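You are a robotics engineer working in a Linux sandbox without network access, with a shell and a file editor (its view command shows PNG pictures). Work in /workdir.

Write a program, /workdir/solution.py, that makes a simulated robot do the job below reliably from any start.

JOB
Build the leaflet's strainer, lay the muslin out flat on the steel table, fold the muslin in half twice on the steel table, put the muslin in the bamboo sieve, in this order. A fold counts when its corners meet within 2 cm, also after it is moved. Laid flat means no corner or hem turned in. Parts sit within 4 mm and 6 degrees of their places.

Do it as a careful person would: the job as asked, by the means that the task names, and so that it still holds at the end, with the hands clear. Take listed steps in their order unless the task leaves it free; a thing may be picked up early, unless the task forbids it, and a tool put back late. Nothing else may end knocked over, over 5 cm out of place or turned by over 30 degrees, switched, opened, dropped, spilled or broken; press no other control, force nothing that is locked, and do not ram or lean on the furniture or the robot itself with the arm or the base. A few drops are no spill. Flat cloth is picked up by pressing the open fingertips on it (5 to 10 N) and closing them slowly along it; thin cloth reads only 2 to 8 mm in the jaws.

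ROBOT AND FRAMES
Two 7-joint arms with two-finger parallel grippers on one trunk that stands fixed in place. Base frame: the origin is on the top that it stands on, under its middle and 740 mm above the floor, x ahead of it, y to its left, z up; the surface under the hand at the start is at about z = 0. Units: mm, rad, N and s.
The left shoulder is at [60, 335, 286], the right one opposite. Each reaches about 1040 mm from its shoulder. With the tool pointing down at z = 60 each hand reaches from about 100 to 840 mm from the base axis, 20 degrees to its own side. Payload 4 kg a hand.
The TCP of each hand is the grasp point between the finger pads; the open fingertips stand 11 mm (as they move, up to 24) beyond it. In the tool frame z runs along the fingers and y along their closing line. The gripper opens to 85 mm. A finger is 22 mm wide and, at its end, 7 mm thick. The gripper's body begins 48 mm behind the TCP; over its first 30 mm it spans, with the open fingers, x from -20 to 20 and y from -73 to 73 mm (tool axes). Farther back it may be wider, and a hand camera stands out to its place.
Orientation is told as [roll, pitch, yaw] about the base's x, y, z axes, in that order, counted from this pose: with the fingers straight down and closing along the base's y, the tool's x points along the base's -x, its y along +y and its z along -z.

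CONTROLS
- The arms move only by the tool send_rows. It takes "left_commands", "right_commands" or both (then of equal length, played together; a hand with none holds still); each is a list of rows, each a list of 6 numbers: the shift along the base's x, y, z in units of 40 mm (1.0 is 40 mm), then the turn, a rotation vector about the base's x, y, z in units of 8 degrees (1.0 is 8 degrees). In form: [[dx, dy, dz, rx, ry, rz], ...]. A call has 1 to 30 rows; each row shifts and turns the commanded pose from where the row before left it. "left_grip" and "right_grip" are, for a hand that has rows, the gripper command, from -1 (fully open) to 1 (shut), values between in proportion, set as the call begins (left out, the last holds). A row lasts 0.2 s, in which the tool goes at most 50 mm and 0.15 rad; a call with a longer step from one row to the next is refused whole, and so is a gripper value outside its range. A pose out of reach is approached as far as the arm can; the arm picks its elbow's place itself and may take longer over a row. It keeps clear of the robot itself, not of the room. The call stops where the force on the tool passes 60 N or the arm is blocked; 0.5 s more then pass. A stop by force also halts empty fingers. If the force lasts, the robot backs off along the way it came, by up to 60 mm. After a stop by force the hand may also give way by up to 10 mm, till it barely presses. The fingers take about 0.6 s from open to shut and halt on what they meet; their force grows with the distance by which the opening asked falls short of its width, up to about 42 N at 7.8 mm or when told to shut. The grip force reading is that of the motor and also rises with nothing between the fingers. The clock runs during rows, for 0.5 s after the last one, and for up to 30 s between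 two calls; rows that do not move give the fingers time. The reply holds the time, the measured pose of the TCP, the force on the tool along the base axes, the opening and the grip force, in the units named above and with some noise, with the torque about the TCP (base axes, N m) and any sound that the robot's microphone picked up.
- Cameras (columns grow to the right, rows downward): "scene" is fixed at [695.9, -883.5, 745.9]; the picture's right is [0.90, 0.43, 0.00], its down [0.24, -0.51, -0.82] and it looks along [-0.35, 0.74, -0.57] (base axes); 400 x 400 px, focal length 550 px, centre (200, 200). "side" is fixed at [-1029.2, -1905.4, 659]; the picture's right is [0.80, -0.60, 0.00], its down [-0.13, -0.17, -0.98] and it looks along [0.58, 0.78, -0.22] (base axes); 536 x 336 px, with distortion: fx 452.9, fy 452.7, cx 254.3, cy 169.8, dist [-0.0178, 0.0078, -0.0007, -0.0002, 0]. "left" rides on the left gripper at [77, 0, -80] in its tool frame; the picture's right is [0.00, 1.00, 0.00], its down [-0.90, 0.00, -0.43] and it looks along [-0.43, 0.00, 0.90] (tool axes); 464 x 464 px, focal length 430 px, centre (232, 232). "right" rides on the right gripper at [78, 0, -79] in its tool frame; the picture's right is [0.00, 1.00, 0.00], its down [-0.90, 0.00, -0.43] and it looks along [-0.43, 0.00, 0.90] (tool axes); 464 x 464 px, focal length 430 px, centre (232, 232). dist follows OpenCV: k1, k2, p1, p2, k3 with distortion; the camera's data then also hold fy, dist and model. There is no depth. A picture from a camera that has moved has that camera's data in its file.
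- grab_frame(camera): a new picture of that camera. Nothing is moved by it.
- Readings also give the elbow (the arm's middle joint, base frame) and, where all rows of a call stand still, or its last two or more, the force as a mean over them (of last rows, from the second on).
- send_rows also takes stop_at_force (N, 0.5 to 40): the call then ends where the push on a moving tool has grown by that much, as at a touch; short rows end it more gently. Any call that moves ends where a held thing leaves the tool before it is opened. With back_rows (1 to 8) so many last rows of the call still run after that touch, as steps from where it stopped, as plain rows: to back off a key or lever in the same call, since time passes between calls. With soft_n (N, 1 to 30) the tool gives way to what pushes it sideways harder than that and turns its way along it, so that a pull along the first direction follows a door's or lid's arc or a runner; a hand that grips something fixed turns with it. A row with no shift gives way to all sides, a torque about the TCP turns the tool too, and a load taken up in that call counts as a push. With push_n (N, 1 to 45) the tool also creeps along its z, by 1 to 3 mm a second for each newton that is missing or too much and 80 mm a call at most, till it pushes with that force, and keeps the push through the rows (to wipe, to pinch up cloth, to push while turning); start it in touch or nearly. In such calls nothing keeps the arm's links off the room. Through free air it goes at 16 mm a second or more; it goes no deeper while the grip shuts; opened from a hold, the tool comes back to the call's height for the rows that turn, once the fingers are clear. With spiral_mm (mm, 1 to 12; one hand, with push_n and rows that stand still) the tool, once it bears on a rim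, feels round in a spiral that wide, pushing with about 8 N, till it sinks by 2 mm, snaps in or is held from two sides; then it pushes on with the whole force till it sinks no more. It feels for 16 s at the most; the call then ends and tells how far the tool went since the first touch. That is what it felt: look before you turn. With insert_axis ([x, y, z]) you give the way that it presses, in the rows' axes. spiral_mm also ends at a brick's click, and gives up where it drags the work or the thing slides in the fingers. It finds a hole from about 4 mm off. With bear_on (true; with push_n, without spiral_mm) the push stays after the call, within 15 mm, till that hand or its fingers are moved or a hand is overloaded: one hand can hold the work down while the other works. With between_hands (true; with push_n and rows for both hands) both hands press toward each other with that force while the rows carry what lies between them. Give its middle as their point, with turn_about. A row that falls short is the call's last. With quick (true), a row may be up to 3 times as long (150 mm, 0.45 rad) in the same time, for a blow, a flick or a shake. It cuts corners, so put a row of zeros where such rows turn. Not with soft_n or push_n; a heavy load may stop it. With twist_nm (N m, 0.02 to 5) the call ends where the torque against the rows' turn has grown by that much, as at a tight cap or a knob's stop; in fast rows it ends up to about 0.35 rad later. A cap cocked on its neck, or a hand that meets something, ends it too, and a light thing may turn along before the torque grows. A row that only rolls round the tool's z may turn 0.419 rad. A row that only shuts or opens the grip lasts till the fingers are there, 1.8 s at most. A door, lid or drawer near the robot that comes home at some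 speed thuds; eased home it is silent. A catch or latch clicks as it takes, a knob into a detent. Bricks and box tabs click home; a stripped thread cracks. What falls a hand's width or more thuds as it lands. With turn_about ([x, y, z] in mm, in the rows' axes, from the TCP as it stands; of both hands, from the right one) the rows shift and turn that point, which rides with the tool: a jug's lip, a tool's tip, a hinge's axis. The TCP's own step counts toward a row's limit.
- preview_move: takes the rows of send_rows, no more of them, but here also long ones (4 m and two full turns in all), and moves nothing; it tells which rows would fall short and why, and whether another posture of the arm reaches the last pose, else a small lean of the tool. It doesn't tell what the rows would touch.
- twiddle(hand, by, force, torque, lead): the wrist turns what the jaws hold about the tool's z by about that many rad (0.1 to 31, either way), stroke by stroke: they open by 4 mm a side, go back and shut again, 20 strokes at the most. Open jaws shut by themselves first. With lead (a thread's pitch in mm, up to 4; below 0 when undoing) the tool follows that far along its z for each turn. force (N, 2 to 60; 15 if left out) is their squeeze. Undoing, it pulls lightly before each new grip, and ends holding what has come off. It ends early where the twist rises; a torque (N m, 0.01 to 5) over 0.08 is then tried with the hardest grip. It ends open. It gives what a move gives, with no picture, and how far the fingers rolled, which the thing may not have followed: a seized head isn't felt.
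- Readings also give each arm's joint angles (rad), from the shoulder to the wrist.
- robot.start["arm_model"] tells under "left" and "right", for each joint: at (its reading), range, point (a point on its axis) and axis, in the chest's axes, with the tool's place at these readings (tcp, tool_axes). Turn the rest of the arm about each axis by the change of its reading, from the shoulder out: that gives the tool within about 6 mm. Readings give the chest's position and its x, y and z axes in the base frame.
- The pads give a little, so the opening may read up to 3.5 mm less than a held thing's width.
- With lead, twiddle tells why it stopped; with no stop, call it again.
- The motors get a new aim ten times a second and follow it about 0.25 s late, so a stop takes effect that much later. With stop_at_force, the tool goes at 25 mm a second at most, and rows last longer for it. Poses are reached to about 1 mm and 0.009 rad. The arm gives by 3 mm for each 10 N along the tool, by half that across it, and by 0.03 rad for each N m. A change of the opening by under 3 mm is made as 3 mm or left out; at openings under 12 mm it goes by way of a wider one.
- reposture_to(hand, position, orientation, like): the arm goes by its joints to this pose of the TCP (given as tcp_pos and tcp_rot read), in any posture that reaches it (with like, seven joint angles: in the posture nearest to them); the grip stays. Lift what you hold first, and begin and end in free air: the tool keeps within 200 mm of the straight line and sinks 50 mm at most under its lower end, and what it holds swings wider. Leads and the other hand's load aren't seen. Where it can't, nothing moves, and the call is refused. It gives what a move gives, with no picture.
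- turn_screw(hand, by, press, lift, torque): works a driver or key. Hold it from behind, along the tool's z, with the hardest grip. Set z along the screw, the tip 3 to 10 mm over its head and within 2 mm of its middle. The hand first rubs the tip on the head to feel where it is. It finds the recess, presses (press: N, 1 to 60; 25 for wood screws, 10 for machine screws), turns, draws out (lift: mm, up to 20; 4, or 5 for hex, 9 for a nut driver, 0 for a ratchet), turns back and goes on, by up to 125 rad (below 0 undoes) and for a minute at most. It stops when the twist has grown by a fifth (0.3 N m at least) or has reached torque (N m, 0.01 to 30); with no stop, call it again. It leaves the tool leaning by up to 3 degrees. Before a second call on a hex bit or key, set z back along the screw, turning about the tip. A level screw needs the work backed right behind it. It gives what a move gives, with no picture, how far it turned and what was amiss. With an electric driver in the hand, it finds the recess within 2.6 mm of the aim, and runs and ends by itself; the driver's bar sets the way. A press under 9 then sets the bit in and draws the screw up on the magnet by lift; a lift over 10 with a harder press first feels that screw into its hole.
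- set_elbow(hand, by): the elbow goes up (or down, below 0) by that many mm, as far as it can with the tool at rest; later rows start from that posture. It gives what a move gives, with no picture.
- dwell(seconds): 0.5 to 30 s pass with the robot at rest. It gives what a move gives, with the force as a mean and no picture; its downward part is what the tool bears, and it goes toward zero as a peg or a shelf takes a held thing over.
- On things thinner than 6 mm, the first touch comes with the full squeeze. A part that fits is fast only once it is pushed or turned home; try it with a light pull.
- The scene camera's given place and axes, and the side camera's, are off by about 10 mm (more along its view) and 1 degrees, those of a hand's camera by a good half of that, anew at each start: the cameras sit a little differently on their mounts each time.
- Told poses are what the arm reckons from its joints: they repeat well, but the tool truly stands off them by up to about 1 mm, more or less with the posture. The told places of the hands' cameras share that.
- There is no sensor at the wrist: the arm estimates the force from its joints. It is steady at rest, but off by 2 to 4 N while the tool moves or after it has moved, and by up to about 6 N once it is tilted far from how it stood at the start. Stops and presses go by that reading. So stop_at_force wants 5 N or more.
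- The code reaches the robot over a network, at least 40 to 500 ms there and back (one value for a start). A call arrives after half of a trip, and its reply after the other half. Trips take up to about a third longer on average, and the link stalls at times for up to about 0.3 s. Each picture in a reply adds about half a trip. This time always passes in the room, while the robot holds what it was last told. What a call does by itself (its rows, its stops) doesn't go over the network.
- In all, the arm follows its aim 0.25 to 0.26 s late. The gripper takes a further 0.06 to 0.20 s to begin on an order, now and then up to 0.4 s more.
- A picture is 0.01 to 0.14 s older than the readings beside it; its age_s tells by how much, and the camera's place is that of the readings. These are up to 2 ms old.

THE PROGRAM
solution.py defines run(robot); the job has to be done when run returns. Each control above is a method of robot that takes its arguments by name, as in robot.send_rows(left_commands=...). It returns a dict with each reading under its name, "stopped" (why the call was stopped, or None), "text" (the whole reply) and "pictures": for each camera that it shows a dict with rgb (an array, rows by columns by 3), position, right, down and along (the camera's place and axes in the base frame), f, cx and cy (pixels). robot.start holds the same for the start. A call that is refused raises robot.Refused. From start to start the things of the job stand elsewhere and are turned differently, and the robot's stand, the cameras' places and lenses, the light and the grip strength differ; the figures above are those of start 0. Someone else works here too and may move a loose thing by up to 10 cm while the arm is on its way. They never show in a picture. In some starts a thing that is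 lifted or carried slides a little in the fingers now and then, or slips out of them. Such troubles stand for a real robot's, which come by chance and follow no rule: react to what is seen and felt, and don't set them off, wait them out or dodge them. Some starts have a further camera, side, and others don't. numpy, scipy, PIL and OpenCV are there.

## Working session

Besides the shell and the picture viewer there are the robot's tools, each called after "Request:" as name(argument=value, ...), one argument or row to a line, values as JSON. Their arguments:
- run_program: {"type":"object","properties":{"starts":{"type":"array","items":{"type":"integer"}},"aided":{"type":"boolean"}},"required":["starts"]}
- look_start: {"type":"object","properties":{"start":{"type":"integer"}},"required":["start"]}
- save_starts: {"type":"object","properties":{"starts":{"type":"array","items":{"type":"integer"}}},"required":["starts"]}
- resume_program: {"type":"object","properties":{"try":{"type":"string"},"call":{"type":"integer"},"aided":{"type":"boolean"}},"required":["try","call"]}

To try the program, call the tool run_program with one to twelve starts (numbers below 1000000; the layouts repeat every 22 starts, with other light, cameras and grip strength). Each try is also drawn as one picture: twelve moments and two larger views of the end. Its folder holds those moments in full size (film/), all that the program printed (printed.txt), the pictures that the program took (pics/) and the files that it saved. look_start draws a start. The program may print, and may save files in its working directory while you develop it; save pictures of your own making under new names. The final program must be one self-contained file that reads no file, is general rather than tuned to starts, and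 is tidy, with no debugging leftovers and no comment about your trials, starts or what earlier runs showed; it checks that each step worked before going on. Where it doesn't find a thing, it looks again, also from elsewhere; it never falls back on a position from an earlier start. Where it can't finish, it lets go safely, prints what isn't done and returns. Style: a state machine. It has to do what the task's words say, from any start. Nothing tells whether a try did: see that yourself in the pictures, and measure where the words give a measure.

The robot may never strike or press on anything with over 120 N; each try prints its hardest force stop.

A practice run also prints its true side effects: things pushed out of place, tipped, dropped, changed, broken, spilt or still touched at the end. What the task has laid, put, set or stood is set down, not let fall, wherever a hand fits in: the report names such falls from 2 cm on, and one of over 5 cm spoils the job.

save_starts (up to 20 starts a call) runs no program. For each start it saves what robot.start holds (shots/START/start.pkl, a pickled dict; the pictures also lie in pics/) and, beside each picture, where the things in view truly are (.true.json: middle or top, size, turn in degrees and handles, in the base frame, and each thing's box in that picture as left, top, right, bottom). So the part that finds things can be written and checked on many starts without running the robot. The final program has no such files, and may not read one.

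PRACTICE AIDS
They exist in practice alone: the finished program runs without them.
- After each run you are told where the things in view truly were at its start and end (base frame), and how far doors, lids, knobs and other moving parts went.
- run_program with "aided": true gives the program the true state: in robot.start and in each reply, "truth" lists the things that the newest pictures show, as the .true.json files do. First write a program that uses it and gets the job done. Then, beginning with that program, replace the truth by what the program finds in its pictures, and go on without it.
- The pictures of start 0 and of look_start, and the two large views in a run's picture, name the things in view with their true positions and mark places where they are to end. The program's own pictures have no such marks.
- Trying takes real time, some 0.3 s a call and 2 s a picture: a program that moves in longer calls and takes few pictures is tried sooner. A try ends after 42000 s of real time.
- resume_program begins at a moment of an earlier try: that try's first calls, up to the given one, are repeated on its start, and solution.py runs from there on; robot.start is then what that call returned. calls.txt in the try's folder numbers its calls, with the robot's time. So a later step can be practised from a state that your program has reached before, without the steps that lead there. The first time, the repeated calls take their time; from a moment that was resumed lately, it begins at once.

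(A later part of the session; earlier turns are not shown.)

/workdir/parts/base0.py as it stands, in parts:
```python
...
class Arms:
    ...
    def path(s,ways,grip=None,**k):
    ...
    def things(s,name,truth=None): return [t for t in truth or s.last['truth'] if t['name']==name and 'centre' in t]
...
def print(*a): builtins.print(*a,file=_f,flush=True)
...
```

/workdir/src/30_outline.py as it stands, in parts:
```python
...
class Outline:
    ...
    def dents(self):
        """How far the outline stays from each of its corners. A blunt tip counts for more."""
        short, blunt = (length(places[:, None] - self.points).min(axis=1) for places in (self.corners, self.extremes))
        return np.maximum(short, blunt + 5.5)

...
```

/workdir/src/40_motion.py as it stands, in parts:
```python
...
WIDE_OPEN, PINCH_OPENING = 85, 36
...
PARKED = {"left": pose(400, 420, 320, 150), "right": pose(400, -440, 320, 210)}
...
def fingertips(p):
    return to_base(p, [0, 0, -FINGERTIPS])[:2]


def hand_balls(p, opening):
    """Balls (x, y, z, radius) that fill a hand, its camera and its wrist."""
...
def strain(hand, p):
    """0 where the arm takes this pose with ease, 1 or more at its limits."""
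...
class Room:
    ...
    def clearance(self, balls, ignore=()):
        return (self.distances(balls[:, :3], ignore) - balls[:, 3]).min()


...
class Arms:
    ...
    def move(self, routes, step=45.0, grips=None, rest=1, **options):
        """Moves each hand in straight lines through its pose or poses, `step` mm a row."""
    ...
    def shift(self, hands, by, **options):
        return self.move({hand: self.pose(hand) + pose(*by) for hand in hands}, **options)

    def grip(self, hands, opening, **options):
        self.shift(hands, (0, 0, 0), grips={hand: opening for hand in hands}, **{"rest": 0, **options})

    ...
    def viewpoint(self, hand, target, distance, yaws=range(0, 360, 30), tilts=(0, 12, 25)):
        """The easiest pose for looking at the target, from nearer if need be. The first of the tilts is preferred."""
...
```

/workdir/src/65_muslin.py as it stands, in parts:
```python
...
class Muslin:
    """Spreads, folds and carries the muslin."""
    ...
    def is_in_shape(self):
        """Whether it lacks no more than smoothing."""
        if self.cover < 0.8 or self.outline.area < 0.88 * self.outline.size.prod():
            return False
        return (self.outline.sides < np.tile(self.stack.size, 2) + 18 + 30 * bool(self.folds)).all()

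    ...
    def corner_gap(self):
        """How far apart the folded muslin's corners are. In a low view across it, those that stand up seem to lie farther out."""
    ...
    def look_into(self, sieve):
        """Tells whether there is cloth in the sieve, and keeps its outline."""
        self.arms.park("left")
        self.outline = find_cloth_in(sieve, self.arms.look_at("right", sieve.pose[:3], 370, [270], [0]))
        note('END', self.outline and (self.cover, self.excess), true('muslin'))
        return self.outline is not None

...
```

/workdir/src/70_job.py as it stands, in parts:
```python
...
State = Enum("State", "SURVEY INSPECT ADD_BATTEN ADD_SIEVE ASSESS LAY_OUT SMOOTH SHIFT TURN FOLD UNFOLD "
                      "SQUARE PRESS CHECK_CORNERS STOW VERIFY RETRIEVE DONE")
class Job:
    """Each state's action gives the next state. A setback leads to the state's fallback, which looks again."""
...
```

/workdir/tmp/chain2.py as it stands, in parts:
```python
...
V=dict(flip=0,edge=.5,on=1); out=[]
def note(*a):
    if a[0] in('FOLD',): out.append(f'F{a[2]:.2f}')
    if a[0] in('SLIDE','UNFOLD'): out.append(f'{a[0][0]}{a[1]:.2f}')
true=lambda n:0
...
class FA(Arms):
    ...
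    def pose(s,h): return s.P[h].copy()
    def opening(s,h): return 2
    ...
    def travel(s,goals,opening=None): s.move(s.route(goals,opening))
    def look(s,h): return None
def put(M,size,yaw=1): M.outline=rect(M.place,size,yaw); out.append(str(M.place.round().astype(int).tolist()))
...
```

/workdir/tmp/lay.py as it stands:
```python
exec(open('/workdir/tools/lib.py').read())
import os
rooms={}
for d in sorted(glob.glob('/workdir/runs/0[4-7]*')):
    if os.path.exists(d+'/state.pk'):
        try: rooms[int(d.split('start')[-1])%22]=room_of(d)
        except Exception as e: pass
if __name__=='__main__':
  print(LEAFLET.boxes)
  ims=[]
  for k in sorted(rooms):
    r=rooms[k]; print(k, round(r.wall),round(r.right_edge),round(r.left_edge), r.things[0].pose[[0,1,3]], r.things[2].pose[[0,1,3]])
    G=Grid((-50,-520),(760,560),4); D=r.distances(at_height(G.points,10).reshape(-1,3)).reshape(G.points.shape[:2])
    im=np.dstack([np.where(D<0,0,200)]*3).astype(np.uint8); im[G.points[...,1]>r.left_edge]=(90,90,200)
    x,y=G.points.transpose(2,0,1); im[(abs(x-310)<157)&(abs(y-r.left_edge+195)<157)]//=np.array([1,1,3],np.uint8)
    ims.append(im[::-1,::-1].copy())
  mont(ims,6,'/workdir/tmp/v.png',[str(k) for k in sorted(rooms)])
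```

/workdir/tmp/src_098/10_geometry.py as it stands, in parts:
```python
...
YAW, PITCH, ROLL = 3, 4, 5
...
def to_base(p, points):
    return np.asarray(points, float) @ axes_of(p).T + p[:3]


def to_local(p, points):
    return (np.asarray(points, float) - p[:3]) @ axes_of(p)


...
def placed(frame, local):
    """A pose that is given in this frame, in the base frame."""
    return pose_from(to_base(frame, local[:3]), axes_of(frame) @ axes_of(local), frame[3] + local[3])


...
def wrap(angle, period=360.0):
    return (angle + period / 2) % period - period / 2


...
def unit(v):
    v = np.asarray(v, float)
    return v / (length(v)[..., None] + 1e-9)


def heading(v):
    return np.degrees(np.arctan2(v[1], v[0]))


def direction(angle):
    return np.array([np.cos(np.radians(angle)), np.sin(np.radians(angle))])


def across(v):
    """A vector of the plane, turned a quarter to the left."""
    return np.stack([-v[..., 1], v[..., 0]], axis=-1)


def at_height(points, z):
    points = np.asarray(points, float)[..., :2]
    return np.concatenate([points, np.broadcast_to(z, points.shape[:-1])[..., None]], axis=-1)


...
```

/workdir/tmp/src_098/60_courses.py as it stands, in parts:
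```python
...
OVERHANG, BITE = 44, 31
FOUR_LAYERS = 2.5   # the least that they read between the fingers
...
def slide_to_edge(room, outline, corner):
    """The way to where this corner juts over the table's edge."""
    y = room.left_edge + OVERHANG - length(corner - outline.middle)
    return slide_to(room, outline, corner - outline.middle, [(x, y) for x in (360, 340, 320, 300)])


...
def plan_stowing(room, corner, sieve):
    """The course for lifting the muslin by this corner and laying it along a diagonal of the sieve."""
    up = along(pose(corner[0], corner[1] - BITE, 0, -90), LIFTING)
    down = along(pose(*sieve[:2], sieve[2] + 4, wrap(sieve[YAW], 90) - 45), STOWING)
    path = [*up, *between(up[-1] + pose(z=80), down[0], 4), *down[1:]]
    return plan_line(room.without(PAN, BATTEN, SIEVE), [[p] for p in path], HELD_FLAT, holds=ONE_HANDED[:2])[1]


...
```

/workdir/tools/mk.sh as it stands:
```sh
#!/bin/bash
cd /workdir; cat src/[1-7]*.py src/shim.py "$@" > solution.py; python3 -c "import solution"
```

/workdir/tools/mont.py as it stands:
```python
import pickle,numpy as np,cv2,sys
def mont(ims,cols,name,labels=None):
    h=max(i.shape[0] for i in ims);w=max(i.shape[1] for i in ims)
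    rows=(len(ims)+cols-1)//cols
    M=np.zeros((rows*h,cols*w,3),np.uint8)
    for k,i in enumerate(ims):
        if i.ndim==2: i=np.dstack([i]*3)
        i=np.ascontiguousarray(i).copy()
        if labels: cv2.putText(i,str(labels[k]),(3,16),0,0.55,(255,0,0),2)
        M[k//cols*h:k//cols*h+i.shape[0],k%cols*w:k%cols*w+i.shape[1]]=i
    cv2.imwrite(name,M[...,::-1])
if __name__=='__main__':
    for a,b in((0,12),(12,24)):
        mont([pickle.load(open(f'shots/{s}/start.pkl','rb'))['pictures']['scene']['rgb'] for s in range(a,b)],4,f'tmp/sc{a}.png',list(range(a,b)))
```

Request:
run_program(
  starts=[249,250,251,252,253,254,255,256,257,258,259,262],
)

```text
start 249: the program ran to its end; ended at 739 s after 297 calls; force stops 0; side effects: none; picture: runs/100_start249/film.png
truly, at the start (base frame, mm): sieve batten middle [474.0, 302.0, 13.0], turned -90.0 degrees; sieve batten middle [592.0, 279.0, 13.0], turned 89.0 degrees; bamboo sieve middle [295.0, 264.0, 21.0], turned 170.0 degrees; muslin middle [302.0, -28.0, 11.0], its own corners [[416.0, -55.0, 1.0], [367.0, 20.0, 2.0], [212.0, -26.0, 1.0], [192.0, -158.0, 1.0]], 30% lying open; steel table top [320.0, -4.0, 0.0], turned 90.0 degrees; bamboo sieve top [295.0, 264.0, 4.0], turned -10.0 degrees; strainer leaflet middle [593.0, -94.0, 133.0], turned -91.0 degrees; light switch rocker middle [735.0, 200.0, 453.0], turned to 7.0 degrees (shut -7.0, open 7.0); blue syrup pan middle [340.0, -320.0, 38.0], turned 0.0 degrees
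truly, at the end (base frame, mm): sieve batten middle [341.0, -375.0, 79.0], turned 0.0 degrees; sieve batten middle [340.0, -265.0, 79.0], turned 0.0 degrees; bamboo sieve middle [341.0, -319.0, 104.0], turned -180.0 degrees; muslin middle [340.0, -325.0, 94.0], its own corners [[255.0, -261.0, 90.0], [259.0, -267.0, 92.0], [257.0, -259.0, 90.0], [257.0, -270.0, 88.0]], 24% lying open; steel table top [320.0, -4.0, 0.0], turned 90.0 degrees; bamboo sieve top [341.0, -319.0, 87.0], turned -180.0 degrees; blue syrup pan middle [340.0, -320.0, 38.0], turned 0.0 degrees; light switch rocker middle [735.0, 200.0, 453.0], turned to 7.0 degrees (shut -7.0, open 7.0)
truly, parts that move: light switch rocker turns from -7 (shut) to 7 (open) degrees: 7 at the start, 7 to 7 on the way, 7 at the end
ADD_BATTEN: the batten is not between the fingers
Done.

start 250: the program ran to its end; ended at 702 s after 300 calls; force stops 0; side effects: none; picture: runs/100_start250/film.png
truly, at the start (base frame, mm): sieve batten middle [455.0, 307.0, 13.0], turned -90.0 degrees; sieve batten middle [605.0, 271.0, 13.0], turned -72.0 degrees; bamboo sieve middle [269.0, 246.0, 21.0], turned 28.0 degrees; muslin middle [327.0, -68.0, 15.0], its own corners [[445.0, -83.0, 1.0], [393.0, -8.0, 1.0], [276.0, -82.0, 4.0], [253.0, -160.0, 1.0]], 24% lying open; steel table top [320.0, -4.0, 0.0], turned 90.0 degrees; bamboo sieve top [269.0, 246.0, 4.0], turned -152.0 degrees; strainer leaflet middle [608.0, -121.0, 133.0], turned -95.0 degrees; light switch rocker middle [735.0, 200.0, 453.0], turned to 7.0 degrees (shut -7.0, open 7.0); blue syrup pan middle [340.0, -320.0, 38.0], turned 0.0 degrees
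truly, at the end (base frame, mm): sieve batten middle [340.0, -375.0, 79.0], turned 0.0 degrees; sieve batten middle [340.0, -265.0, 79.0], turned 0.0 degrees; bamboo sieve middle [342.0, -319.0, 104.0], turned 0.0 degrees; muslin middle [344.0, -326.0, 90.0], its own corners [[286.0, -238.0, 94.0], [274.0, -243.0, 95.0], [283.0, -241.0, 99.0], [284.0, -237.0, 88.0]], 26% lying open; steel table top [320.0, -4.0, 0.0], turned 90.0 degrees; bamboo sieve top [342.0, -319.0, 87.0], turned 180.0 degrees; blue syrup pan middle [340.0, -320.0, 38.0], turned 0.0 degrees; strainer leaflet middle [608.0, -121.0, 133.0], turned -95.0 degrees
truly, parts that move: light switch rocker turns from -7 (shut) to 7 (open) degrees: 7 at the start, 7 to 7 on the way, 7 at the end
Done.

start 251: the program ran to its end; ended at 626 s after 273 calls; force stops 0; side effects: none; picture: runs/100_start251/film.png
truly, at the start (base frame, mm): sieve batten middle [465.0, 250.0, 13.0], turned -90.0 degrees; sieve batten middle [602.0, 236.0, 13.0], turned 137.0 degrees; bamboo sieve middle [283.0, 208.0, 21.0], turned 72.0 degrees; muslin middle [299.0, -77.0, 16.0], its own corners [[401.0, -110.0, 1.0], [358.0, -21.0, 2.0], [204.0, -40.0, 4.0], [217.0, -161.0, 1.0]], 21% lying open; steel table top [320.0, -54.0, 0.0], turned 90.0 degrees; bamboo sieve top [283.0, 208.0, 4.0], turned -108.0 degrees; strainer leaflet middle [620.0, -113.0, 133.0], turned -93.0 degrees; light switch rocker middle [734.0, 150.0, 453.0], turned to 7.0 degrees (shut -7.0, open 7.0); blue syrup pan middle [340.0, -370.0, 38.0], turned 0.0 degrees
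truly, at the end (base frame, mm): sieve batten middle [341.0, -425.0, 79.0], turned 0.0 degrees; sieve batten middle [340.0, -315.0, 79.0], turned 180.0 degrees; bamboo sieve middle [341.0, -370.0, 104.0], turned 90.0 degrees; muslin middle [343.0, -373.0, 90.0], its own corners [[268.0, -303.0, 106.0], [260.0, -304.0, 89.0], [260.0, -304.0, 92.0], [264.0, -305.0, 101.0]], 26% lying open; steel table top [320.0, -54.0, 0.0], turned 90.0 degrees; bamboo sieve top [341.0, -370.0, 87.0], turned -180.0 degrees; blue syrup pan middle [340.0, -370.0, 38.0], turned 0.0 degrees; light switch rocker middle [734.0, 150.0, 453.0], turned to 7.0 degrees (shut -7.0, open 7.0)
truly, parts that move: light switch rocker turns from -7 (shut) to 7 (open) degrees: 7 at the start, 7 to 7 on the way, 7 at the end
Done.

start 252: the program ran to its end; ended at 1281 s after 449 calls; force stops 0; side effects: none; picture: runs/100_start252/film.png
truly, at the start (base frame, mm): sieve batten middle [448.0, 312.0, 13.0], turned -98.0 degrees; sieve batten middle [594.0, 312.0, 13.0], turned -66.0 degrees; bamboo sieve middle [244.0, 220.0, 21.0], turned 95.0 degrees; muslin middle [380.0, -42.0, 16.0], its own corners [[486.0, -92.0, 1.0], [465.0, 6.0, 2.0], [295.0, -72.0, 1.0], [323.0, -144.0, 1.0]], 24% lying open; steel table top [320.0, -4.0, 0.0], turned 90.0 degrees; bamboo sieve top [244.0, 220.0, 4.0], turned -85.0 degrees; strainer leaflet middle [600.0, -118.0, 133.0], turned -83.0 degrees; blue syrup pan middle [340.0, -320.0, 38.0], turned 0.0 degrees; light switch rocker middle [734.0, 200.0, 453.0], turned to 7.0 degrees (shut -7.0, open 7.0)
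truly, at the end (base frame, mm): sieve batten middle [342.0, -374.0, 79.0], turned 0.0 degrees; sieve batten middle [341.0, -264.0, 79.0], turned 0.0 degrees; bamboo sieve middle [341.0, -318.0, 104.0], turned 90.0 degrees; muslin middle [351.0, -323.0, 93.0], its own corners [[267.0, -253.0, 89.0], [290.0, -256.0, 96.0], [274.0, -257.0, 101.0], [270.0, -262.0, 100.0]], 25% lying open; steel table top [320.0, -4.0, 0.0], turned 90.0 degrees; bamboo sieve top [341.0, -318.0, 87.0], turned -180.0 degrees; blue syrup pan middle [340.0, -319.0, 38.0], turned 0.0 degrees; light switch rocker middle [734.0, 200.0, 453.0], turned to 7.0 degrees (shut -7.0, open 7.0); strainer leaflet middle [600.0, -118.0, 133.0], turned -83.0 degrees
truly, parts that move: light switch rocker turns from -7 (shut) to 7 (open) degrees: 7 at the start, 7 to 7 on the way, 7 at the end
Done.

start 253: the program ran to its end; ended at 861 s after 366 calls; force stops 0; side effects: none; picture: runs/100_start253/film.png
truly, at the start (base frame, mm): sieve batten middle [460.0, 290.0, 13.0], turned -88.0 degrees; sieve batten middle [575.0, 210.0, 13.0], turned -91.0 degrees; bamboo sieve middle [311.0, 260.0, 21.0], turned 3.0 degrees; muslin middle [349.0, 15.0, 15.0], its own corners [[467.0, -4.0, 4.0], [419.0, 71.0, 1.0], [286.0, -18.0, 1.0], [314.0, -83.0, 3.0]], 24% lying open; bamboo sieve top [311.0, 260.0, 4.0], turned -177.0 degrees; strainer leaflet middle [605.0, -160.0, 133.0], turned -92.0 degrees; light switch rocker middle [735.0, 200.0, 453.0], turned to 7.0 degrees (shut -7.0, open 7.0); blue syrup pan middle [340.0, -320.0, 38.0], turned 0.0 degrees
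truly, at the end (base frame, mm): sieve batten middle [341.0, -264.0, 79.0], turned 0.0 degrees; sieve batten middle [341.0, -374.0, 79.0], turned 0.0 degrees; bamboo sieve middle [341.0, -318.0, 104.0], turned 0.0 degrees; muslin middle [346.0, -323.0, 90.0], its own corners [[270.0, -245.0, 90.0], [274.0, -249.0, 97.0], [279.0, -248.0, 100.0], [277.0, -240.0, 88.0]], 26% lying open; steel table top [320.0, -4.0, 0.0], turned 90.0 degrees; bamboo sieve top [341.0, -318.0, 87.0], turned 180.0 degrees; blue syrup pan middle [340.0, -319.0, 38.0], turned 0.0 degrees; strainer leaflet middle [605.0, -160.0, 133.0], turned -92.0 degrees; light switch rocker middle [735.0, 200.0, 453.0], turned to 7.0 degrees (shut -7.0, open 7.0)
truly, parts that move: light switch rocker turns from -7 (shut) to 7 (open) degrees: 7 at the start, 7 to 7 on the way, 7 at the end
Done.

start 254: the program ran to its end; ended at 666 s after 287 calls; force stops 0; side effects: none; picture: runs/100_start254/film.png
truly, at the start (base frame, mm): sieve batten middle [495.0, 222.0, 13.0], turned -89.0 degrees; sieve batten middle [628.0, 295.0, 13.0], turned -80.0 degrees; bamboo sieve middle [269.0, 219.0, 21.0], turned -100.0 degrees; muslin middle [258.0, -27.0, 16.0], its own corners [[380.0, 12.0, 2.0], [315.0, 80.0, 2.0], [193.0, -60.0, 1.0], [263.0, -137.0, 1.0]], 27% lying open; bamboo sieve top [269.0, 219.0, 4.0], turned 80.0 degrees; strainer leaflet middle [602.0, -176.0, 133.0], turned -91.0 degrees; light switch rocker middle [734.0, 200.0, 453.0], turned to 7.0 degrees (shut -7.0, open 7.0); blue syrup pan middle [340.0, -320.0, 38.0], turned 0.0 degrees
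truly, at the end (base frame, mm): sieve batten middle [339.0, -376.0, 79.0], turned 0.0 degrees; sieve batten middle [340.0, -266.0, 79.0], turned 0.0 degrees; bamboo sieve middle [340.0, -320.0, 104.0], turned -90.0 degrees; muslin middle [331.0, -311.0, 90.0], its own corners [[255.0, -233.0, 95.0], [261.0, -235.0, 99.0], [262.0, -237.0, 99.0], [256.0, -236.0, 88.0]], 26% lying open; steel table top [320.0, -4.0, 0.0], turned 90.0 degrees; bamboo sieve top [340.0, -320.0, 87.0], turned -180.0 degrees; blue syrup pan middle [340.0, -320.0, 38.0], turned 0.0 degrees; strainer leaflet middle [602.0, -176.0, 133.0], turned -91.0 degrees; light switch rocker middle [734.0, 200.0, 453.0], turned to 7.0 degrees (shut -7.0, open 7.0)
truly, parts that move: light switch rocker turns from -7 (shut) to 7 (open) degrees: 7 at the start, 7 to 7 on the way, 7 at the end
Done.

start 255: the program ran to its end; ended at 702 s after 321 calls; force stops 0; side effects: none; picture: runs/100_start255/film.png
truly, at the start (base frame, mm): sieve batten middle [452.0, 262.0, 13.0], turned -89.0 degrees; sieve batten middle [556.0, 225.0, 13.0], turned -65.0 degrees; bamboo sieve middle [273.0, 264.0, 21.0], turned 12.0 degrees; muslin middle [288.0, 19.0, 16.0], its own corners [[396.0, 32.0, 4.0], [325.0, 86.0, 1.0], [246.0, -22.0, 12.0], [278.0, -93.0, 1.0]], 23% lying open; steel table top [320.0, -4.0, 0.0], turned 90.0 degrees; bamboo sieve top [273.0, 264.0, 4.0], turned -168.0 degrees; strainer leaflet middle [607.0, -159.0, 133.0], turned -96.0 degrees; light switch rocker middle [735.0, 200.0, 453.0], turned to 7.0 degrees (shut -7.0, open 7.0); blue syrup pan middle [340.0, -320.0, 38.0], turned 0.0 degrees
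truly, at the end (base frame, mm): sieve batten middle [340.0, -375.0, 79.0], turned 0.0 degrees; sieve batten middle [340.0, -265.0, 79.0], turned 0.0 degrees; bamboo sieve middle [341.0, -321.0, 104.0], turned 0.0 degrees; muslin middle [337.0, -331.0, 93.0], its own corners [[269.0, -249.0, 88.0], [271.0, -252.0, 89.0], [269.0, -255.0, 92.0], [281.0, -268.0, 94.0]], 24% lying open; steel table top [320.0, -4.0, 0.0], turned 90.0 degrees; bamboo sieve top [341.0, -321.0, 87.0], turned 180.0 degrees; blue syrup pan middle [340.0, -320.0, 38.0], turned 0.0 degrees; strainer leaflet middle [607.0, -159.0, 133.0], turned -96.0 degrees; light switch rocker middle [735.0, 200.0, 453.0], turned to 7.0 degrees (shut -7.0, open 7.0)
truly, parts that move: light switch rocker turns from -7 (shut) to 7 (open) degrees: 7 at the start, 7 to 7 on the way, 7 at the end
Done.

start 256: the program ran to its end; ended at 1334 s after 494 calls; force stops 0; side effects: none; picture: runs/100_start256/film.png
truly, at the start (base frame, mm): sieve batten middle [436.0, 286.0, 13.0], turned -112.0 degrees; sieve batten middle [594.0, 298.0, 13.0], turned 58.0 degrees; bamboo sieve middle [229.0, 214.0, 21.0], turned -89.0 degrees; muslin middle [296.0, -33.0, 15.0], its own corners [[411.0, -34.0, 1.0], [353.0, 38.0, 2.0], [229.0, -60.0, 5.0], [232.0, -128.0, 1.0]], 23% lying open; steel table top [320.0, -4.0, 0.0], turned 90.0 degrees; bamboo sieve top [229.0, 214.0, 4.0], turned 91.0 degrees; strainer leaflet middle [590.0, -178.0, 133.0], turned -91.0 degrees; blue syrup pan middle [340.0, -320.0, 38.0], turned 0.0 degrees; light switch rocker middle [735.0, 200.0, 453.0], turned to 7.0 degrees (shut -7.0, open 7.0)
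truly, at the end (base frame, mm): sieve batten middle [342.0, -375.0, 79.0], turned -180.0 degrees; sieve batten middle [341.0, -266.0, 79.0], turned 0.0 degrees; bamboo sieve middle [341.0, -320.0, 104.0], turned -90.0 degrees; muslin middle [352.0, -326.0, 90.0], its own corners [[281.0, -245.0, 88.0], [281.0, -246.0, 92.0], [273.0, -251.0, 97.0], [278.0, -254.0, 101.0]], 26% lying open; steel table top [320.0, -4.0, 0.0], turned 90.0 degrees; bamboo sieve top [341.0, -320.0, 87.0], turned 180.0 degrees; blue syrup pan middle [340.0, -320.0, 38.0], turned 0.0 degrees; strainer leaflet middle [590.0, -178.0, 133.0], turned -91.0 degrees; light switch rocker middle [735.0, 200.0, 453.0], turned to 7.0 degrees (shut -7.0, open 7.0)
truly, parts that move: light switch rocker turns from -7 (shut) to 7 (open) degrees: 7 at the start, 7 to 7 on the way, 7 at the end
Done.

start 257: the program ran to its end; ended at 753 s after 297 calls; force stops 0; side effects: none; picture: runs/100_start257/film.png
truly, at the start (base frame, mm): sieve batten middle [442.0, 260.0, 13.0], turned -86.0 degrees; sieve batten middle [590.0, 158.0, 13.0], turned -50.0 degrees; bamboo sieve middle [269.0, 189.0, 21.0], turned 75.0 degrees; muslin middle [382.0, -80.0, 14.0], its own corners [[494.0, -103.0, 1.0], [461.0, -7.0, 1.0], [313.0, -92.0, 1.0], [300.0, -174.0, 1.0]], 26% lying open; steel table top [320.0, -54.0, 0.0], turned 90.0 degrees; bamboo sieve top [269.0, 189.0, 4.0], turned -105.0 degrees; strainer leaflet middle [610.0, -188.0, 133.0], turned -90.0 degrees; blue syrup pan middle [340.0, -370.0, 38.0], turned 0.0 degrees
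truly, at the end (base frame, mm): sieve batten middle [341.0, -425.0, 79.0], turned 0.0 degrees; sieve batten middle [341.0, -316.0, 79.0], turned 0.0 degrees; bamboo sieve middle [340.0, -371.0, 104.0], turned 90.0 degrees; muslin middle [346.0, -378.0, 90.0], its own corners [[273.0, -297.0, 93.0], [277.0, -300.0, 94.0], [276.0, -297.0, 91.0], [274.0, -299.0, 91.0]], 25% lying open; steel table top [320.0, -54.0, 0.0], turned 90.0 degrees; bamboo sieve top [340.0, -371.0, 87.0], turned -180.0 degrees; blue syrup pan middle [340.0, -370.0, 38.0], turned 0.0 degrees; strainer leaflet middle [610.0, -188.0, 133.0], turned -90.0 degrees
Done.

start 258: the program ran to its end; ended at 1460 s after 533 calls; force stops 0; side effects: none; picture: runs/100_start258/film.png
truly, at the start (base frame, mm): sieve batten middle [442.0, 219.0, 13.0], turned -84.0 degrees; sieve batten middle [590.0, 238.0, 13.0], turned -44.0 degrees; bamboo sieve middle [245.0, 278.0, 21.0], turned 6.0 degrees; muslin middle [298.0, -41.0, 14.0], its own corners [[413.0, -60.0, 3.0], [362.0, 12.0, 2.0], [226.0, -43.0, 1.0], [212.0, -123.0, 1.0]], 23% lying open; steel table top [320.0, -4.0, 0.0], turned 90.0 degrees; bamboo sieve top [245.0, 278.0, 4.0], turned -174.0 degrees; strainer leaflet middle [613.0, -194.0, 133.0], turned -93.0 degrees; blue syrup pan middle [340.0, -320.0, 38.0], turned 0.0 degrees
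truly, at the end (base frame, mm): sieve batten middle [340.0, -374.0, 79.0], turned 0.0 degrees; sieve batten middle [340.0, -264.0, 79.0], turned 0.0 degrees; bamboo sieve middle [340.0, -318.0, 104.0], turned 0.0 degrees; muslin middle [348.0, -323.0, 92.0], its own corners [[280.0, -241.0, 88.0], [285.0, -256.0, 106.0], [277.0, -243.0, 91.0], [272.0, -247.0, 94.0]], 25% lying open; steel table top [320.0, -4.0, 0.0], turned 90.0 degrees; bamboo sieve top [340.0, -318.0, 87.0], turned -180.0 degrees; blue syrup pan middle [340.0, -319.0, 38.0], turned 0.0 degrees; strainer leaflet middle [613.0, -194.0, 133.0], turned -93.0 degrees; light switch rocker middle [735.0, 200.0, 453.0], turned to 7.0 degrees (shut -7.0, open 7.0)
truly, parts that move: light switch rocker turns from -7 (shut) to 7 (open) degrees: 7 at the start, 7 to 7 on the way, 7 at the end
ADD_BATTEN: stopped in row 5 (right hand): the held thing left the tool; the commanded pose is now the measured one
ADD_BATTEN: the fingers met something above the batten
Done.

start 259: the program ran to its end; ended at 712 s after 283 calls; force stops 0; side effects: none; picture: runs/100_start259/film.png
truly, at the start (base frame, mm): sieve batten middle [459.0, 315.0, 13.0], turned -89.0 degrees; sieve batten middle [530.0, 196.0, 13.0], turned 91.0 degrees; bamboo sieve middle [251.0, 209.0, 21.0], turned -94.0 degrees; muslin middle [312.0, -73.0, 16.0], its own corners [[433.0, -80.0, 6.0], [370.0, -15.0, 1.0], [218.0, -80.0, 1.0], [323.0, -198.0, 1.0]], 25% lying open; steel table top [320.0, -4.0, 0.0], turned 90.0 degrees; bamboo sieve top [251.0, 209.0, 4.0], turned 86.0 degrees; strainer leaflet middle [594.0, -169.0, 133.0], turned -86.0 degrees; blue syrup pan middle [340.0, -320.0,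 38.0], turned 0.0 degrees; light switch rocker middle [734.0, 200.0, 453.0], turned to 7.0 degrees (shut -7.0, open 7.0)
truly, at the end (base frame, mm): sieve batten middle [341.0, -266.0, 79.0], turned 0.0 degrees; sieve batten middle [341.0, -375.0, 79.0], turned 180.0 degrees; bamboo sieve middle [341.0, -321.0, 104.0], turned -90.0 degrees; muslin middle [348.0, -323.0, 90.0], its own corners [[264.0, -253.0, 95.0], [279.0, -247.0, 103.0], [275.0, -250.0, 102.0], [274.0, -246.0, 88.0]], 27% lying open; steel table top [320.0, -4.0, 0.0], turned 90.0 degrees; bamboo sieve top [341.0, -321.0, 87.0], turned 180.0 degrees; blue syrup pan middle [340.0, -320.0, 38.0], turned 0.0 degrees; strainer leaflet middle [594.0, -169.0, 133.0], turned -86.0 degrees; light switch rocker middle [734.0, 200.0, 453.0], turned to 7.0 degrees (shut -7.0, open 7.0)
truly, parts that move: light switch rocker turns from -7 (shut) to 7 (open) degrees: 7 at the start, 7 to 7 on the way, 7 at the end
Done.

start 262: the program ran to its end; ended at 779 s after 290 calls; force stops 0; side effects: none; picture: runs/100_start262/film.png
truly, at the start (base frame, mm): sieve batten middle [380.0, 173.0, 13.0], turned -89.0 degrees; sieve batten middle [500.0, 260.0, 13.0], turned -119.0 degrees; bamboo sieve middle [156.0, 148.0, 21.0], turned 91.0 degrees; muslin middle [295.0, -52.0, 15.0], its own corners [[404.0, -29.0, 12.0], [305.0, 64.0, 10.0], [294.0, -114.0, 29.0], [329.0, -192.0, 1.0]], 24% lying open; steel table top [270.0, -55.0, 0.0], turned 90.0 degrees; bamboo sieve top [156.0, 148.0, 4.0], turned -89.0 degrees; light switch rocker middle [685.0, 150.0, 453.0], turned to 7.0 degrees (shut -7.0, open 7.0); strainer leaflet middle [538.0, -112.0, 133.0], turned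 -87.0 degrees; blue syrup pan middle [290.0, -370.0, 38.0], turned 0.0 degrees
truly, at the end (base frame, mm): sieve batten middle [289.0, -424.0, 79.0], turned 0.0 degrees; sieve batten middle [291.0, -314.0, 79.0], turned 180.0 degrees; bamboo sieve middle [290.0, -367.0, 104.0], turned 89.0 degrees; muslin middle [285.0, -366.0, 90.0], its own corners [[207.0, -294.0, 92.0], [210.0, -291.0, 96.0], [214.0, -294.0, 95.0], [220.0, -302.0, 88.0]], 25% lying open; steel table top [270.0, -55.0, 0.0], turned 90.0 degrees; bamboo sieve top [290.0, -367.0, 87.0], turned 179.0 degrees; blue syrup pan middle [290.0, -369.0, 38.0], turned 0.0 degrees; light switch rocker middle [685.0, 150.0, 453.0], turned to 7.0 degrees (shut -7.0, open 7.0); strainer leaflet middle [538.0, -112.0, 133.0], turned -87.0 degrees
truly, parts that move: light switch rocker turns from -7 (shut) to 7 (open) degrees: 7 at the start, 7 to 7 on the way, 7 at the end
Done.
```

```bash
cd /workdir; ls runs/100_start252 runs/100_start252/film; ls runs/100_start252/pics | tail -8; tail -3 runs/100_start252/calls.txt | cut -c1-200; cat > tmp/gap.py <<'E'
import sys,ast,itertools,numpy as np
for l in sys.stdin:
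    s,c=l.split(' ',1); C=np.array(ast.literal_eval(c),float); n=np.linalg.norm
    print(s,'plane %.1f  3-D %.1f  neighbours %.1f'%(max(n((a-b)[:2]) for a,b in itertools.combinations(C,2)),max(n(a-b) for a,b in itertools.combinations(C,2)),n(C-np.roll(C,1,0),axis=1).max()))
E
python3 tmp/gap.py <<'E'
249 [[255,-261,90],[259,-267,92],[257,-259,90],[257,-270,88]]
250 [[286,-238,94],[274,-243,95],[283,-241,99],[284,-237,88]]
251 [[268,-303,106],[260,-304,89],[260,-304,92],[264,-305,101]]
252 [[267,-253,89],[290,-256,96],[274,-257,101],[270,-262,100]]
253 [[270,-245,90],[274,-249,97],[279,-248,100],[277,-240,88]]
254 [[255,-233,95],[261,-235,99],[262,-237,99],[256,-236,88]]
255 [[269,-249,88],[271,-252,89],[269,-255,92],[281,-268,94]]
256 [[281,-245,88],[281,-246,92],[273,-251,97],[278,-254,101]]
257 [[273,-297,93],[277,-300,94],[276,-297,91],[274,-299,91]]
258 [[280,-241,88],[285,-256,106],[277,-243,91],[272,-247,94]]
259 [[264,-253,95],[279,-247,103],[275,-250,102],[274,-246,88]]
262 [[207,-294,92],[210,-291,96],[214,-294,95],[220,-302,88]]
E
```

```text
runs/100_start252:
calls.txt
film
film.png
pics
printed.txt
solution.py

runs/100_start252/film:
00_0s.png
01_34s.png
02_91s.png
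03_142s.png
04_207s.png
05_288s.png
06_462s.png
07_635s.png
08_787s.png
09_923s.png
10_1146s.png
11_1281s.png
477_right.json
477_right.png
497_right.json
497_right.png
499_right.json
499_right.png
501_right.json
501_right.png
447 1275.8 s send_rows
448 1277.7 s send_rows
449 1280.8 s send_rows
249 plane 11.0  3-D 11.2  neighbours 11.2
250 plane 13.0  3-D 13.6  neighbours 13.0
251 plane 8.1  3-D 18.8  neighbours 18.8
252 plane 23.2  3-D 24.2  neighbours 24.2
253 plane 9.5  3-D 14.6  neighbours 14.6
254 plane 8.1  3-D 12.6  neighbours 12.6
255 plane 22.5  3-D 23.3  neighbours 23.3
256 plane 10.0  3-D 16.1  neighbours 16.1
257 plane 5.0  3-D 5.1  neighbours 5.1
258 plane 15.8  3-D 24.0  neighbours 24.0
259 plane 16.2  3-D 18.0  neighbours 18.0
262 plane 15.3  3-D 16.9  neighbours 15.8
```

```bash
cd /workdir && cat > tmp/d3.py <<'E'
import sys,glob,json,cv2,numpy as np
sys.path.insert(0,'tools')
from mont import mont
ims=[];names=[]
for s in sys.argv[1:]:
    fs=sorted(glob.glob(f'runs/{s}/pics/*.png'),key=lambda f:int(f.split('/')[-1].split('_')[0]))
    print([f.split('/')[-1][:-4] for f in fs[-12:]])
    for f in [fs[k] for k in (-10,-8,-5,-3)]:
        im=cv2.imread(f)[::-1,::-1,::-1]; ims.append(im); names.append(s[-3:]+' '+f.split('/')[-1])
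mont(ims,4,'tmp/v.png',names)
E
python3 tmp/d3.py 100_start252 100_start255 100_start258; cat runs/100_start252/pics/497_right.json
```

```text
['449_left', '450_right', '457_left', '458_right', '462_left', '465_right', '467_right', '476_left', '477_right', '497_right', '499_right', '501_right']
['307_left', '308_right', '315_left', '316_right', '320_left', '324_right', '326_right', '336_left', '337_right', '357_right', '359_right', '361_right']
['535_left', '536_right', '544_left', '545_right', '548_left', '551_right', '553_right', '562_left', '563_right', '583_right', '585_right', '587_right']
{"position": [339.1, -316.6, 455.8], "right": [1.0, 0.0011, 0.004], "down": [0.0011, -1.0, 0.0049], "along": [0.004, -0.0049, -1.0], "f": 429.6, "cx": 232.0, "cy": 232.0, "age_s": 0.038}
```

View /workdir/tmp/v.png

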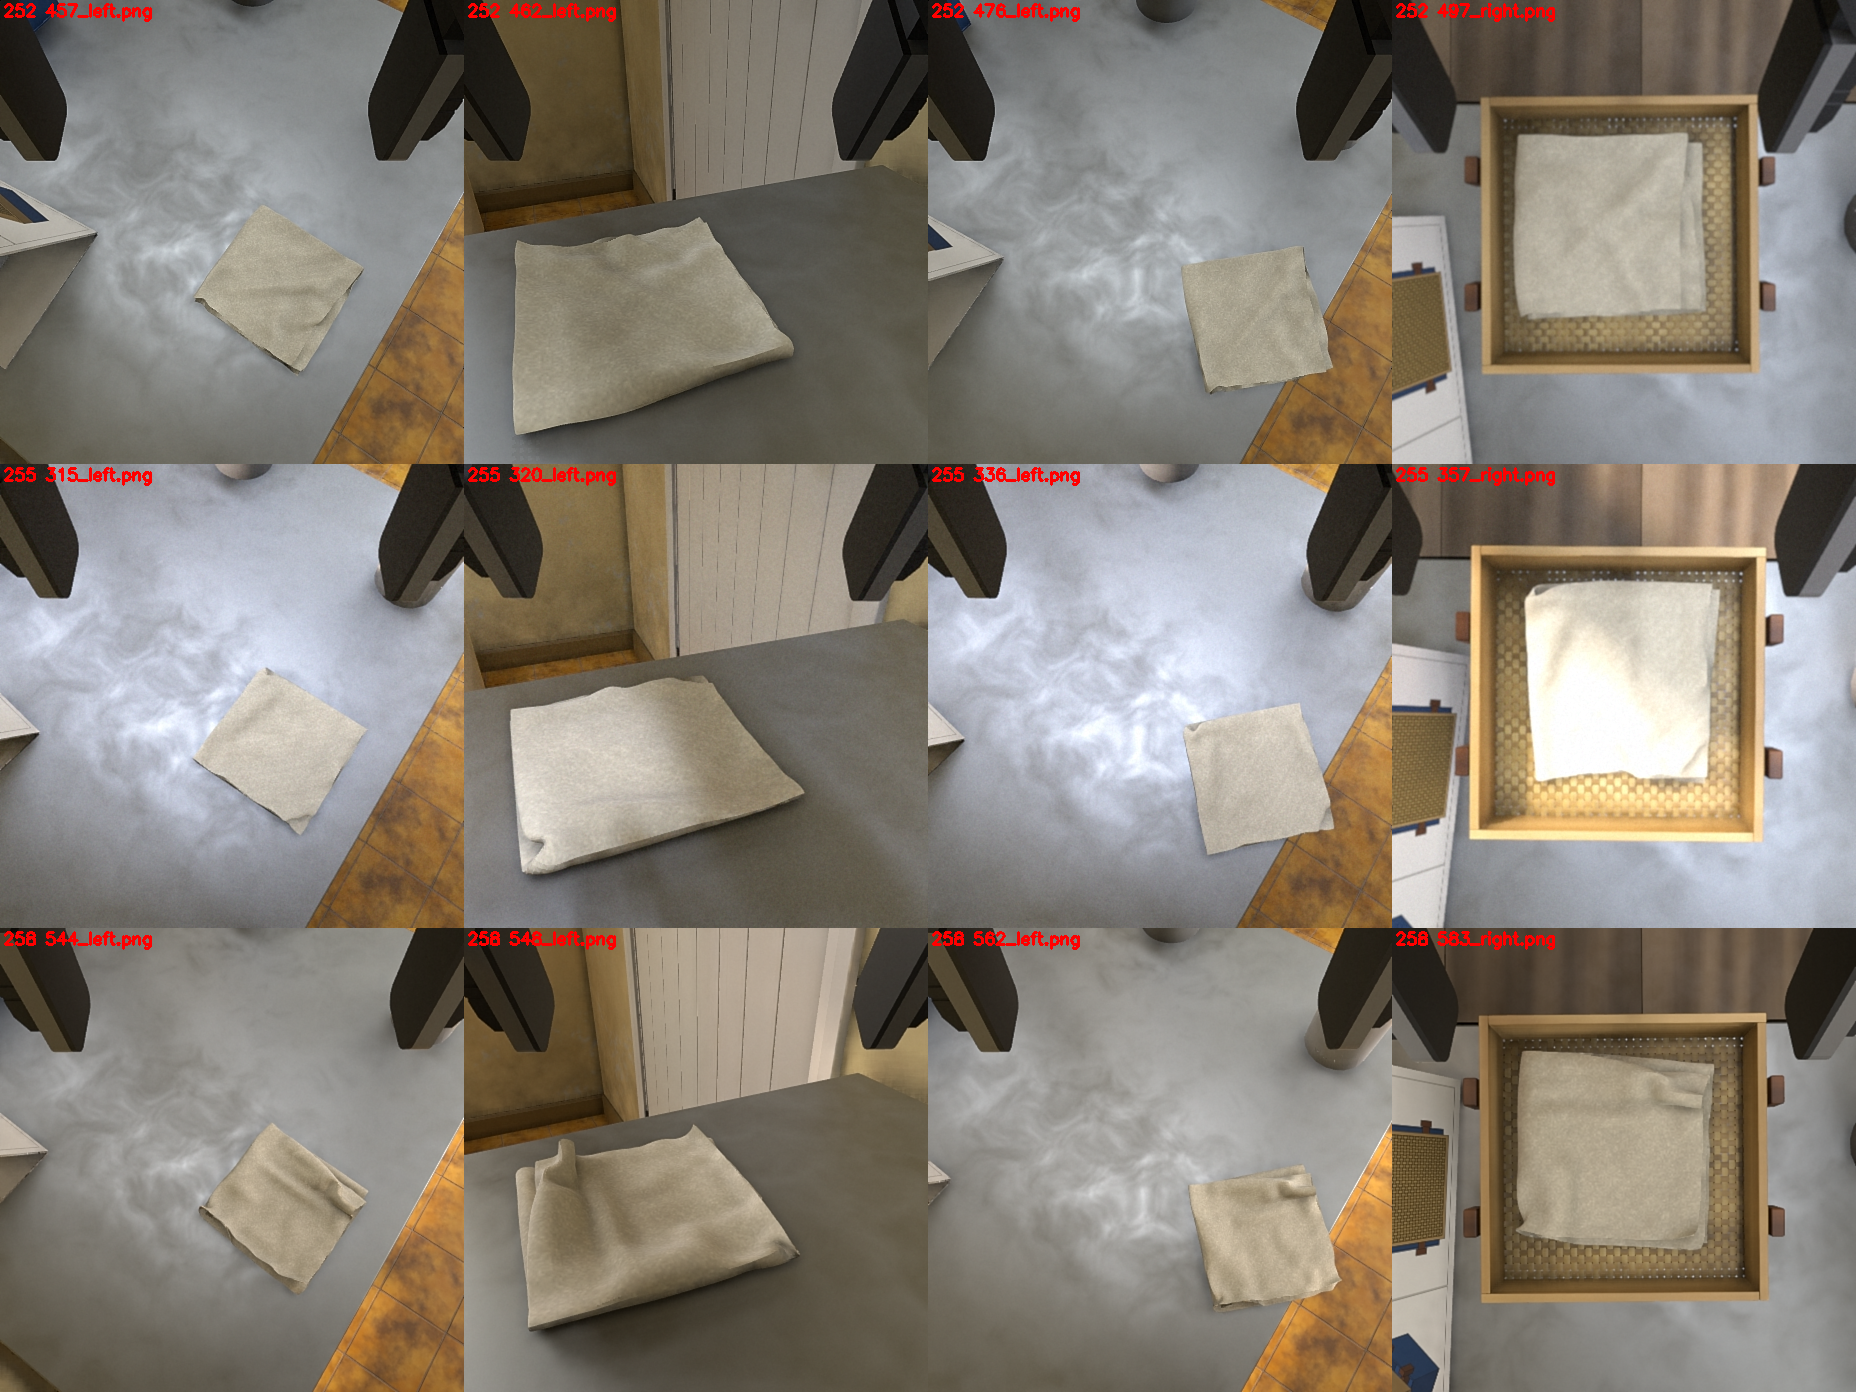

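```bash
cd /workdir && cp -r src tmp/src_100 && cat > tmp/r_x.py <<'E'
def closeups(M,hand,corner,z,tag):
    arms=M.arms; u=unit(corner-M.outline.middle)
    p=arms.viewpoint(hand,at_height(corner-12*u,z),200,heading(u)+np.array([180,225,135,90,270,0]),[0])
    p=p+pose(*-25*direction(p[YAW])*0)
    for k,s in enumerate((-25,25)):
        q=p+pose(*s*across(direction(p[YAW])))
        if k==0: arms.travel({hand:q},WIDE_OPEN)
        else: arms.move({hand:q},rest=2)
        arms.look(hand); note('CU',tag,true('muslin'))
def probe(self,course):
    arms, ((hand, p),) = self.arms, course[0].items()
    beside, deep = (placed(p, pose(z=back)) for back in (40, -10))
    arms.travel({hand: beside + pose(z=130)}, 74)
    arms.move({hand: beside - pose(z=11)}, step=25, rest=2)
    arms.move({hand: deep - pose(z=11)}, step=8, stop_at_force=9)
    arms.shift([hand], (0, 0, 11), rest=0)
    arms.grip([hand], 16)
    out=[]
    for bite in range(31,-6,-4):
        arms.move({hand: placed(p,pose(z=BITE-bite))}, step=4)
        arms.grip([hand], 0, rest=1); out.append(arms.opening(hand))
        if bite==31:
            arms.look(hand); T=[t for t in Spy.truth if t['name']=='muslin']; f=fingertips(arms.pose(hand))
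            C=T and [(int(c[1]-f[1]),int(c[0]-f[0]),int(c[2])) for c in T[0]['own_corners']]
        arms.grip([hand], 14)
        if out[-1]<.45: break
    note('PROFILE',out,C)
    arms.grip([hand],74); arms.move({hand: beside}); arms.look(hand); note('after',true('muslin'))
    arms.move({hand: beside+pose(z=130)})
def run(robot):
  global LIFTING,FOUR_LAYERS
  try:
    k=int(np.sum(robot.start['pictures']['scene']['rgb'][::50,::50]))
    var=dict(l=int(k%4>0)); V.update(var); note('VAR',var); FOUR_LAYERS=1.5
    if V['l']: LIFTING=((0,-6,-90),(4,25,-90),(35,100,-90),(90,190,-85),(100,230,-45),(100,250,0))
    job=Job(Spy(robot)); a,f,n=job.states[State.ASSESS]; done=[]
    cl=Muslin.clamp
    def clamp(self,course): probe(self,course); cl(self,course)
    Muslin.clamp=clamp
    def assess():
        s=a(); M=job.muslin
        if done: return State.DONE
        if s is State.CHECK_CORNERS:
            done.append(1); M.unevenness; M.corner_gap(); closeups(M,'left',M.loose_corner,5,'table')
            return State.STOW
        if M.folds==2 and s is not State.UNFOLD: return s
        if M.folds==1 and s is State.UNFOLD and M.is_in_shape(): note('FORCED'); return State.TURN if abs(wrap(M.facing - 180)) > 20 else State.FOLD
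        if M.folds==0 and M.is_in_shape() and (s is State.LAY_OUT and M.cover>.9 and M.outline.dents.max()<23 or time.time()-_T0>1500): note('FLATFORCED'); return State.FOLD
        if s is State.UNFOLD or time.time()-_T0>(1600 if M.folds==0 else 2400): return State.DONE
        return s
    def verify():
        M=job.muslin
        if M.look_into(job.sieve):
            closeups(M,'right',max(M.outline.extremes,key=np.array([-1,1]).dot),110,'sieve')
        return State.DONE
    job.states[State.VERIFY]=(verify,State.DONE,1)
    job.states[State.ASSESS]=(assess,f,70); job.run()
  except Exception as e: note(traceback.format_exc()); print('EXC',e)
E
tools/mk.sh tmp/r_x.py; cat > tmp/c3.py <<'E'
import sys; sys.argv=['x']
exec(open('/workdir/tmp/chain2.py').read())
exec(open('/workdir/tmp/r_x.py').read())
class Spy: truth=[]
LIFTING=((0,-6,-90),(4,25,-90),(35,100,-90),(90,190,-85),(100,230,-45),(100,250,0))
for k in (1,20,5):
    room=rooms[k]; M=Muslin(FA(room),room); M.folds=2; M.facing=270; M.loose=3; M.place=np.array([380,room.left_edge-125]); put(M,(155,155))
    closeups(M,'left',M.loose_corner,5,'t'); print(M.arms.P['left'])
    corner=M.loose_corner; path=slide_to_edge(room,M.outline,corner)
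    c=plan_stowing(room,to_base(path[-1],to_local(path[0],at_height(corner,0))),room.things[2].pose); print([x['left'] for x in c[:7]]); probe(M,c)
    M.arms.P=dict(PARKED); M.place=room.things[2].pose[:2]; put(M,(155,155)); closeups(M,'right',max(M.outline.extremes,key=np.array([-1,1]).dot),110,'s'); p=M.arms.P['right']; print(p,strain('right',p),room.clearance(hand_balls(p,85)))
E
python3 tmp/c3.py
```

```text
[405.2 450.6  99.6 136.   25.5   0. ]
[array([360., 536.,   2., 180.,   0.,  90.]), array([360. , 531.5,  37.8, 180. ,   0. ,  78. ]), array([360. , 500.5, 112.8, 180. ,   0. ,  78. ]), array([360. , 445. , 204.7, 180. ,   0. ,  73. ]), array([360. , 427.1, 253.7, 180. ,   0. ,  39. ]), array([360. , 409.5, 274.7, 180. ,   0. ,  -6. ]), array([361.2, 222.9, 355. , 191.2,   0. ,  -1. ])]
[ 178.1 -195.1  204.6  136.    25.5    0. ] 0.3307652252906846 41.29293217538503
[405.2 351.6  99.6 136.   25.5   0. ]
[array([360., 437.,   2., 180.,   0.,  90.]), array([360., 433.,  33., 180.,   0.,  90.]), array([360., 402., 108., 180.,   0.,  90.]), array([360. , 346.9, 200.1, 180. ,   0. ,  85. ]), array([360. , 330. , 252.6, 180. ,   0. ,  45. ]), array([360., 313., 274., 180.,   0.,   0.]), array([360.6, 126.1, 355.3, 191.2,   0. ,   5. ])]
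[ 262.9 -307.8  204.6  316.    25.5    0. ] 0.2785394611118685 63.54664899156175
[405.2 399.6  99.6 136.   25.5   0. ]
[array([360., 485.,   2., 180.,   0.,  90.]), array([360. , 480.9,  35.5, 180. ,   0. ,  84. ]), array([360. , 449.9, 110.5, 180. ,   0. ,  84. ]), array([360. , 394.6, 202.4, 180. ,   0. ,  79. ]), array([360. , 376.1, 253.7, 180. ,   0. ,  39. ]), array([360. , 358.5, 274.7, 180. ,   0. ,  -6. ]), array([373.3, 172.1, 354.7, 191.4,   0. ,  -1. ])]
[ 311.  -258.4  204.6  316.    25.5    0. ] 0.0 63.84799705008153
```

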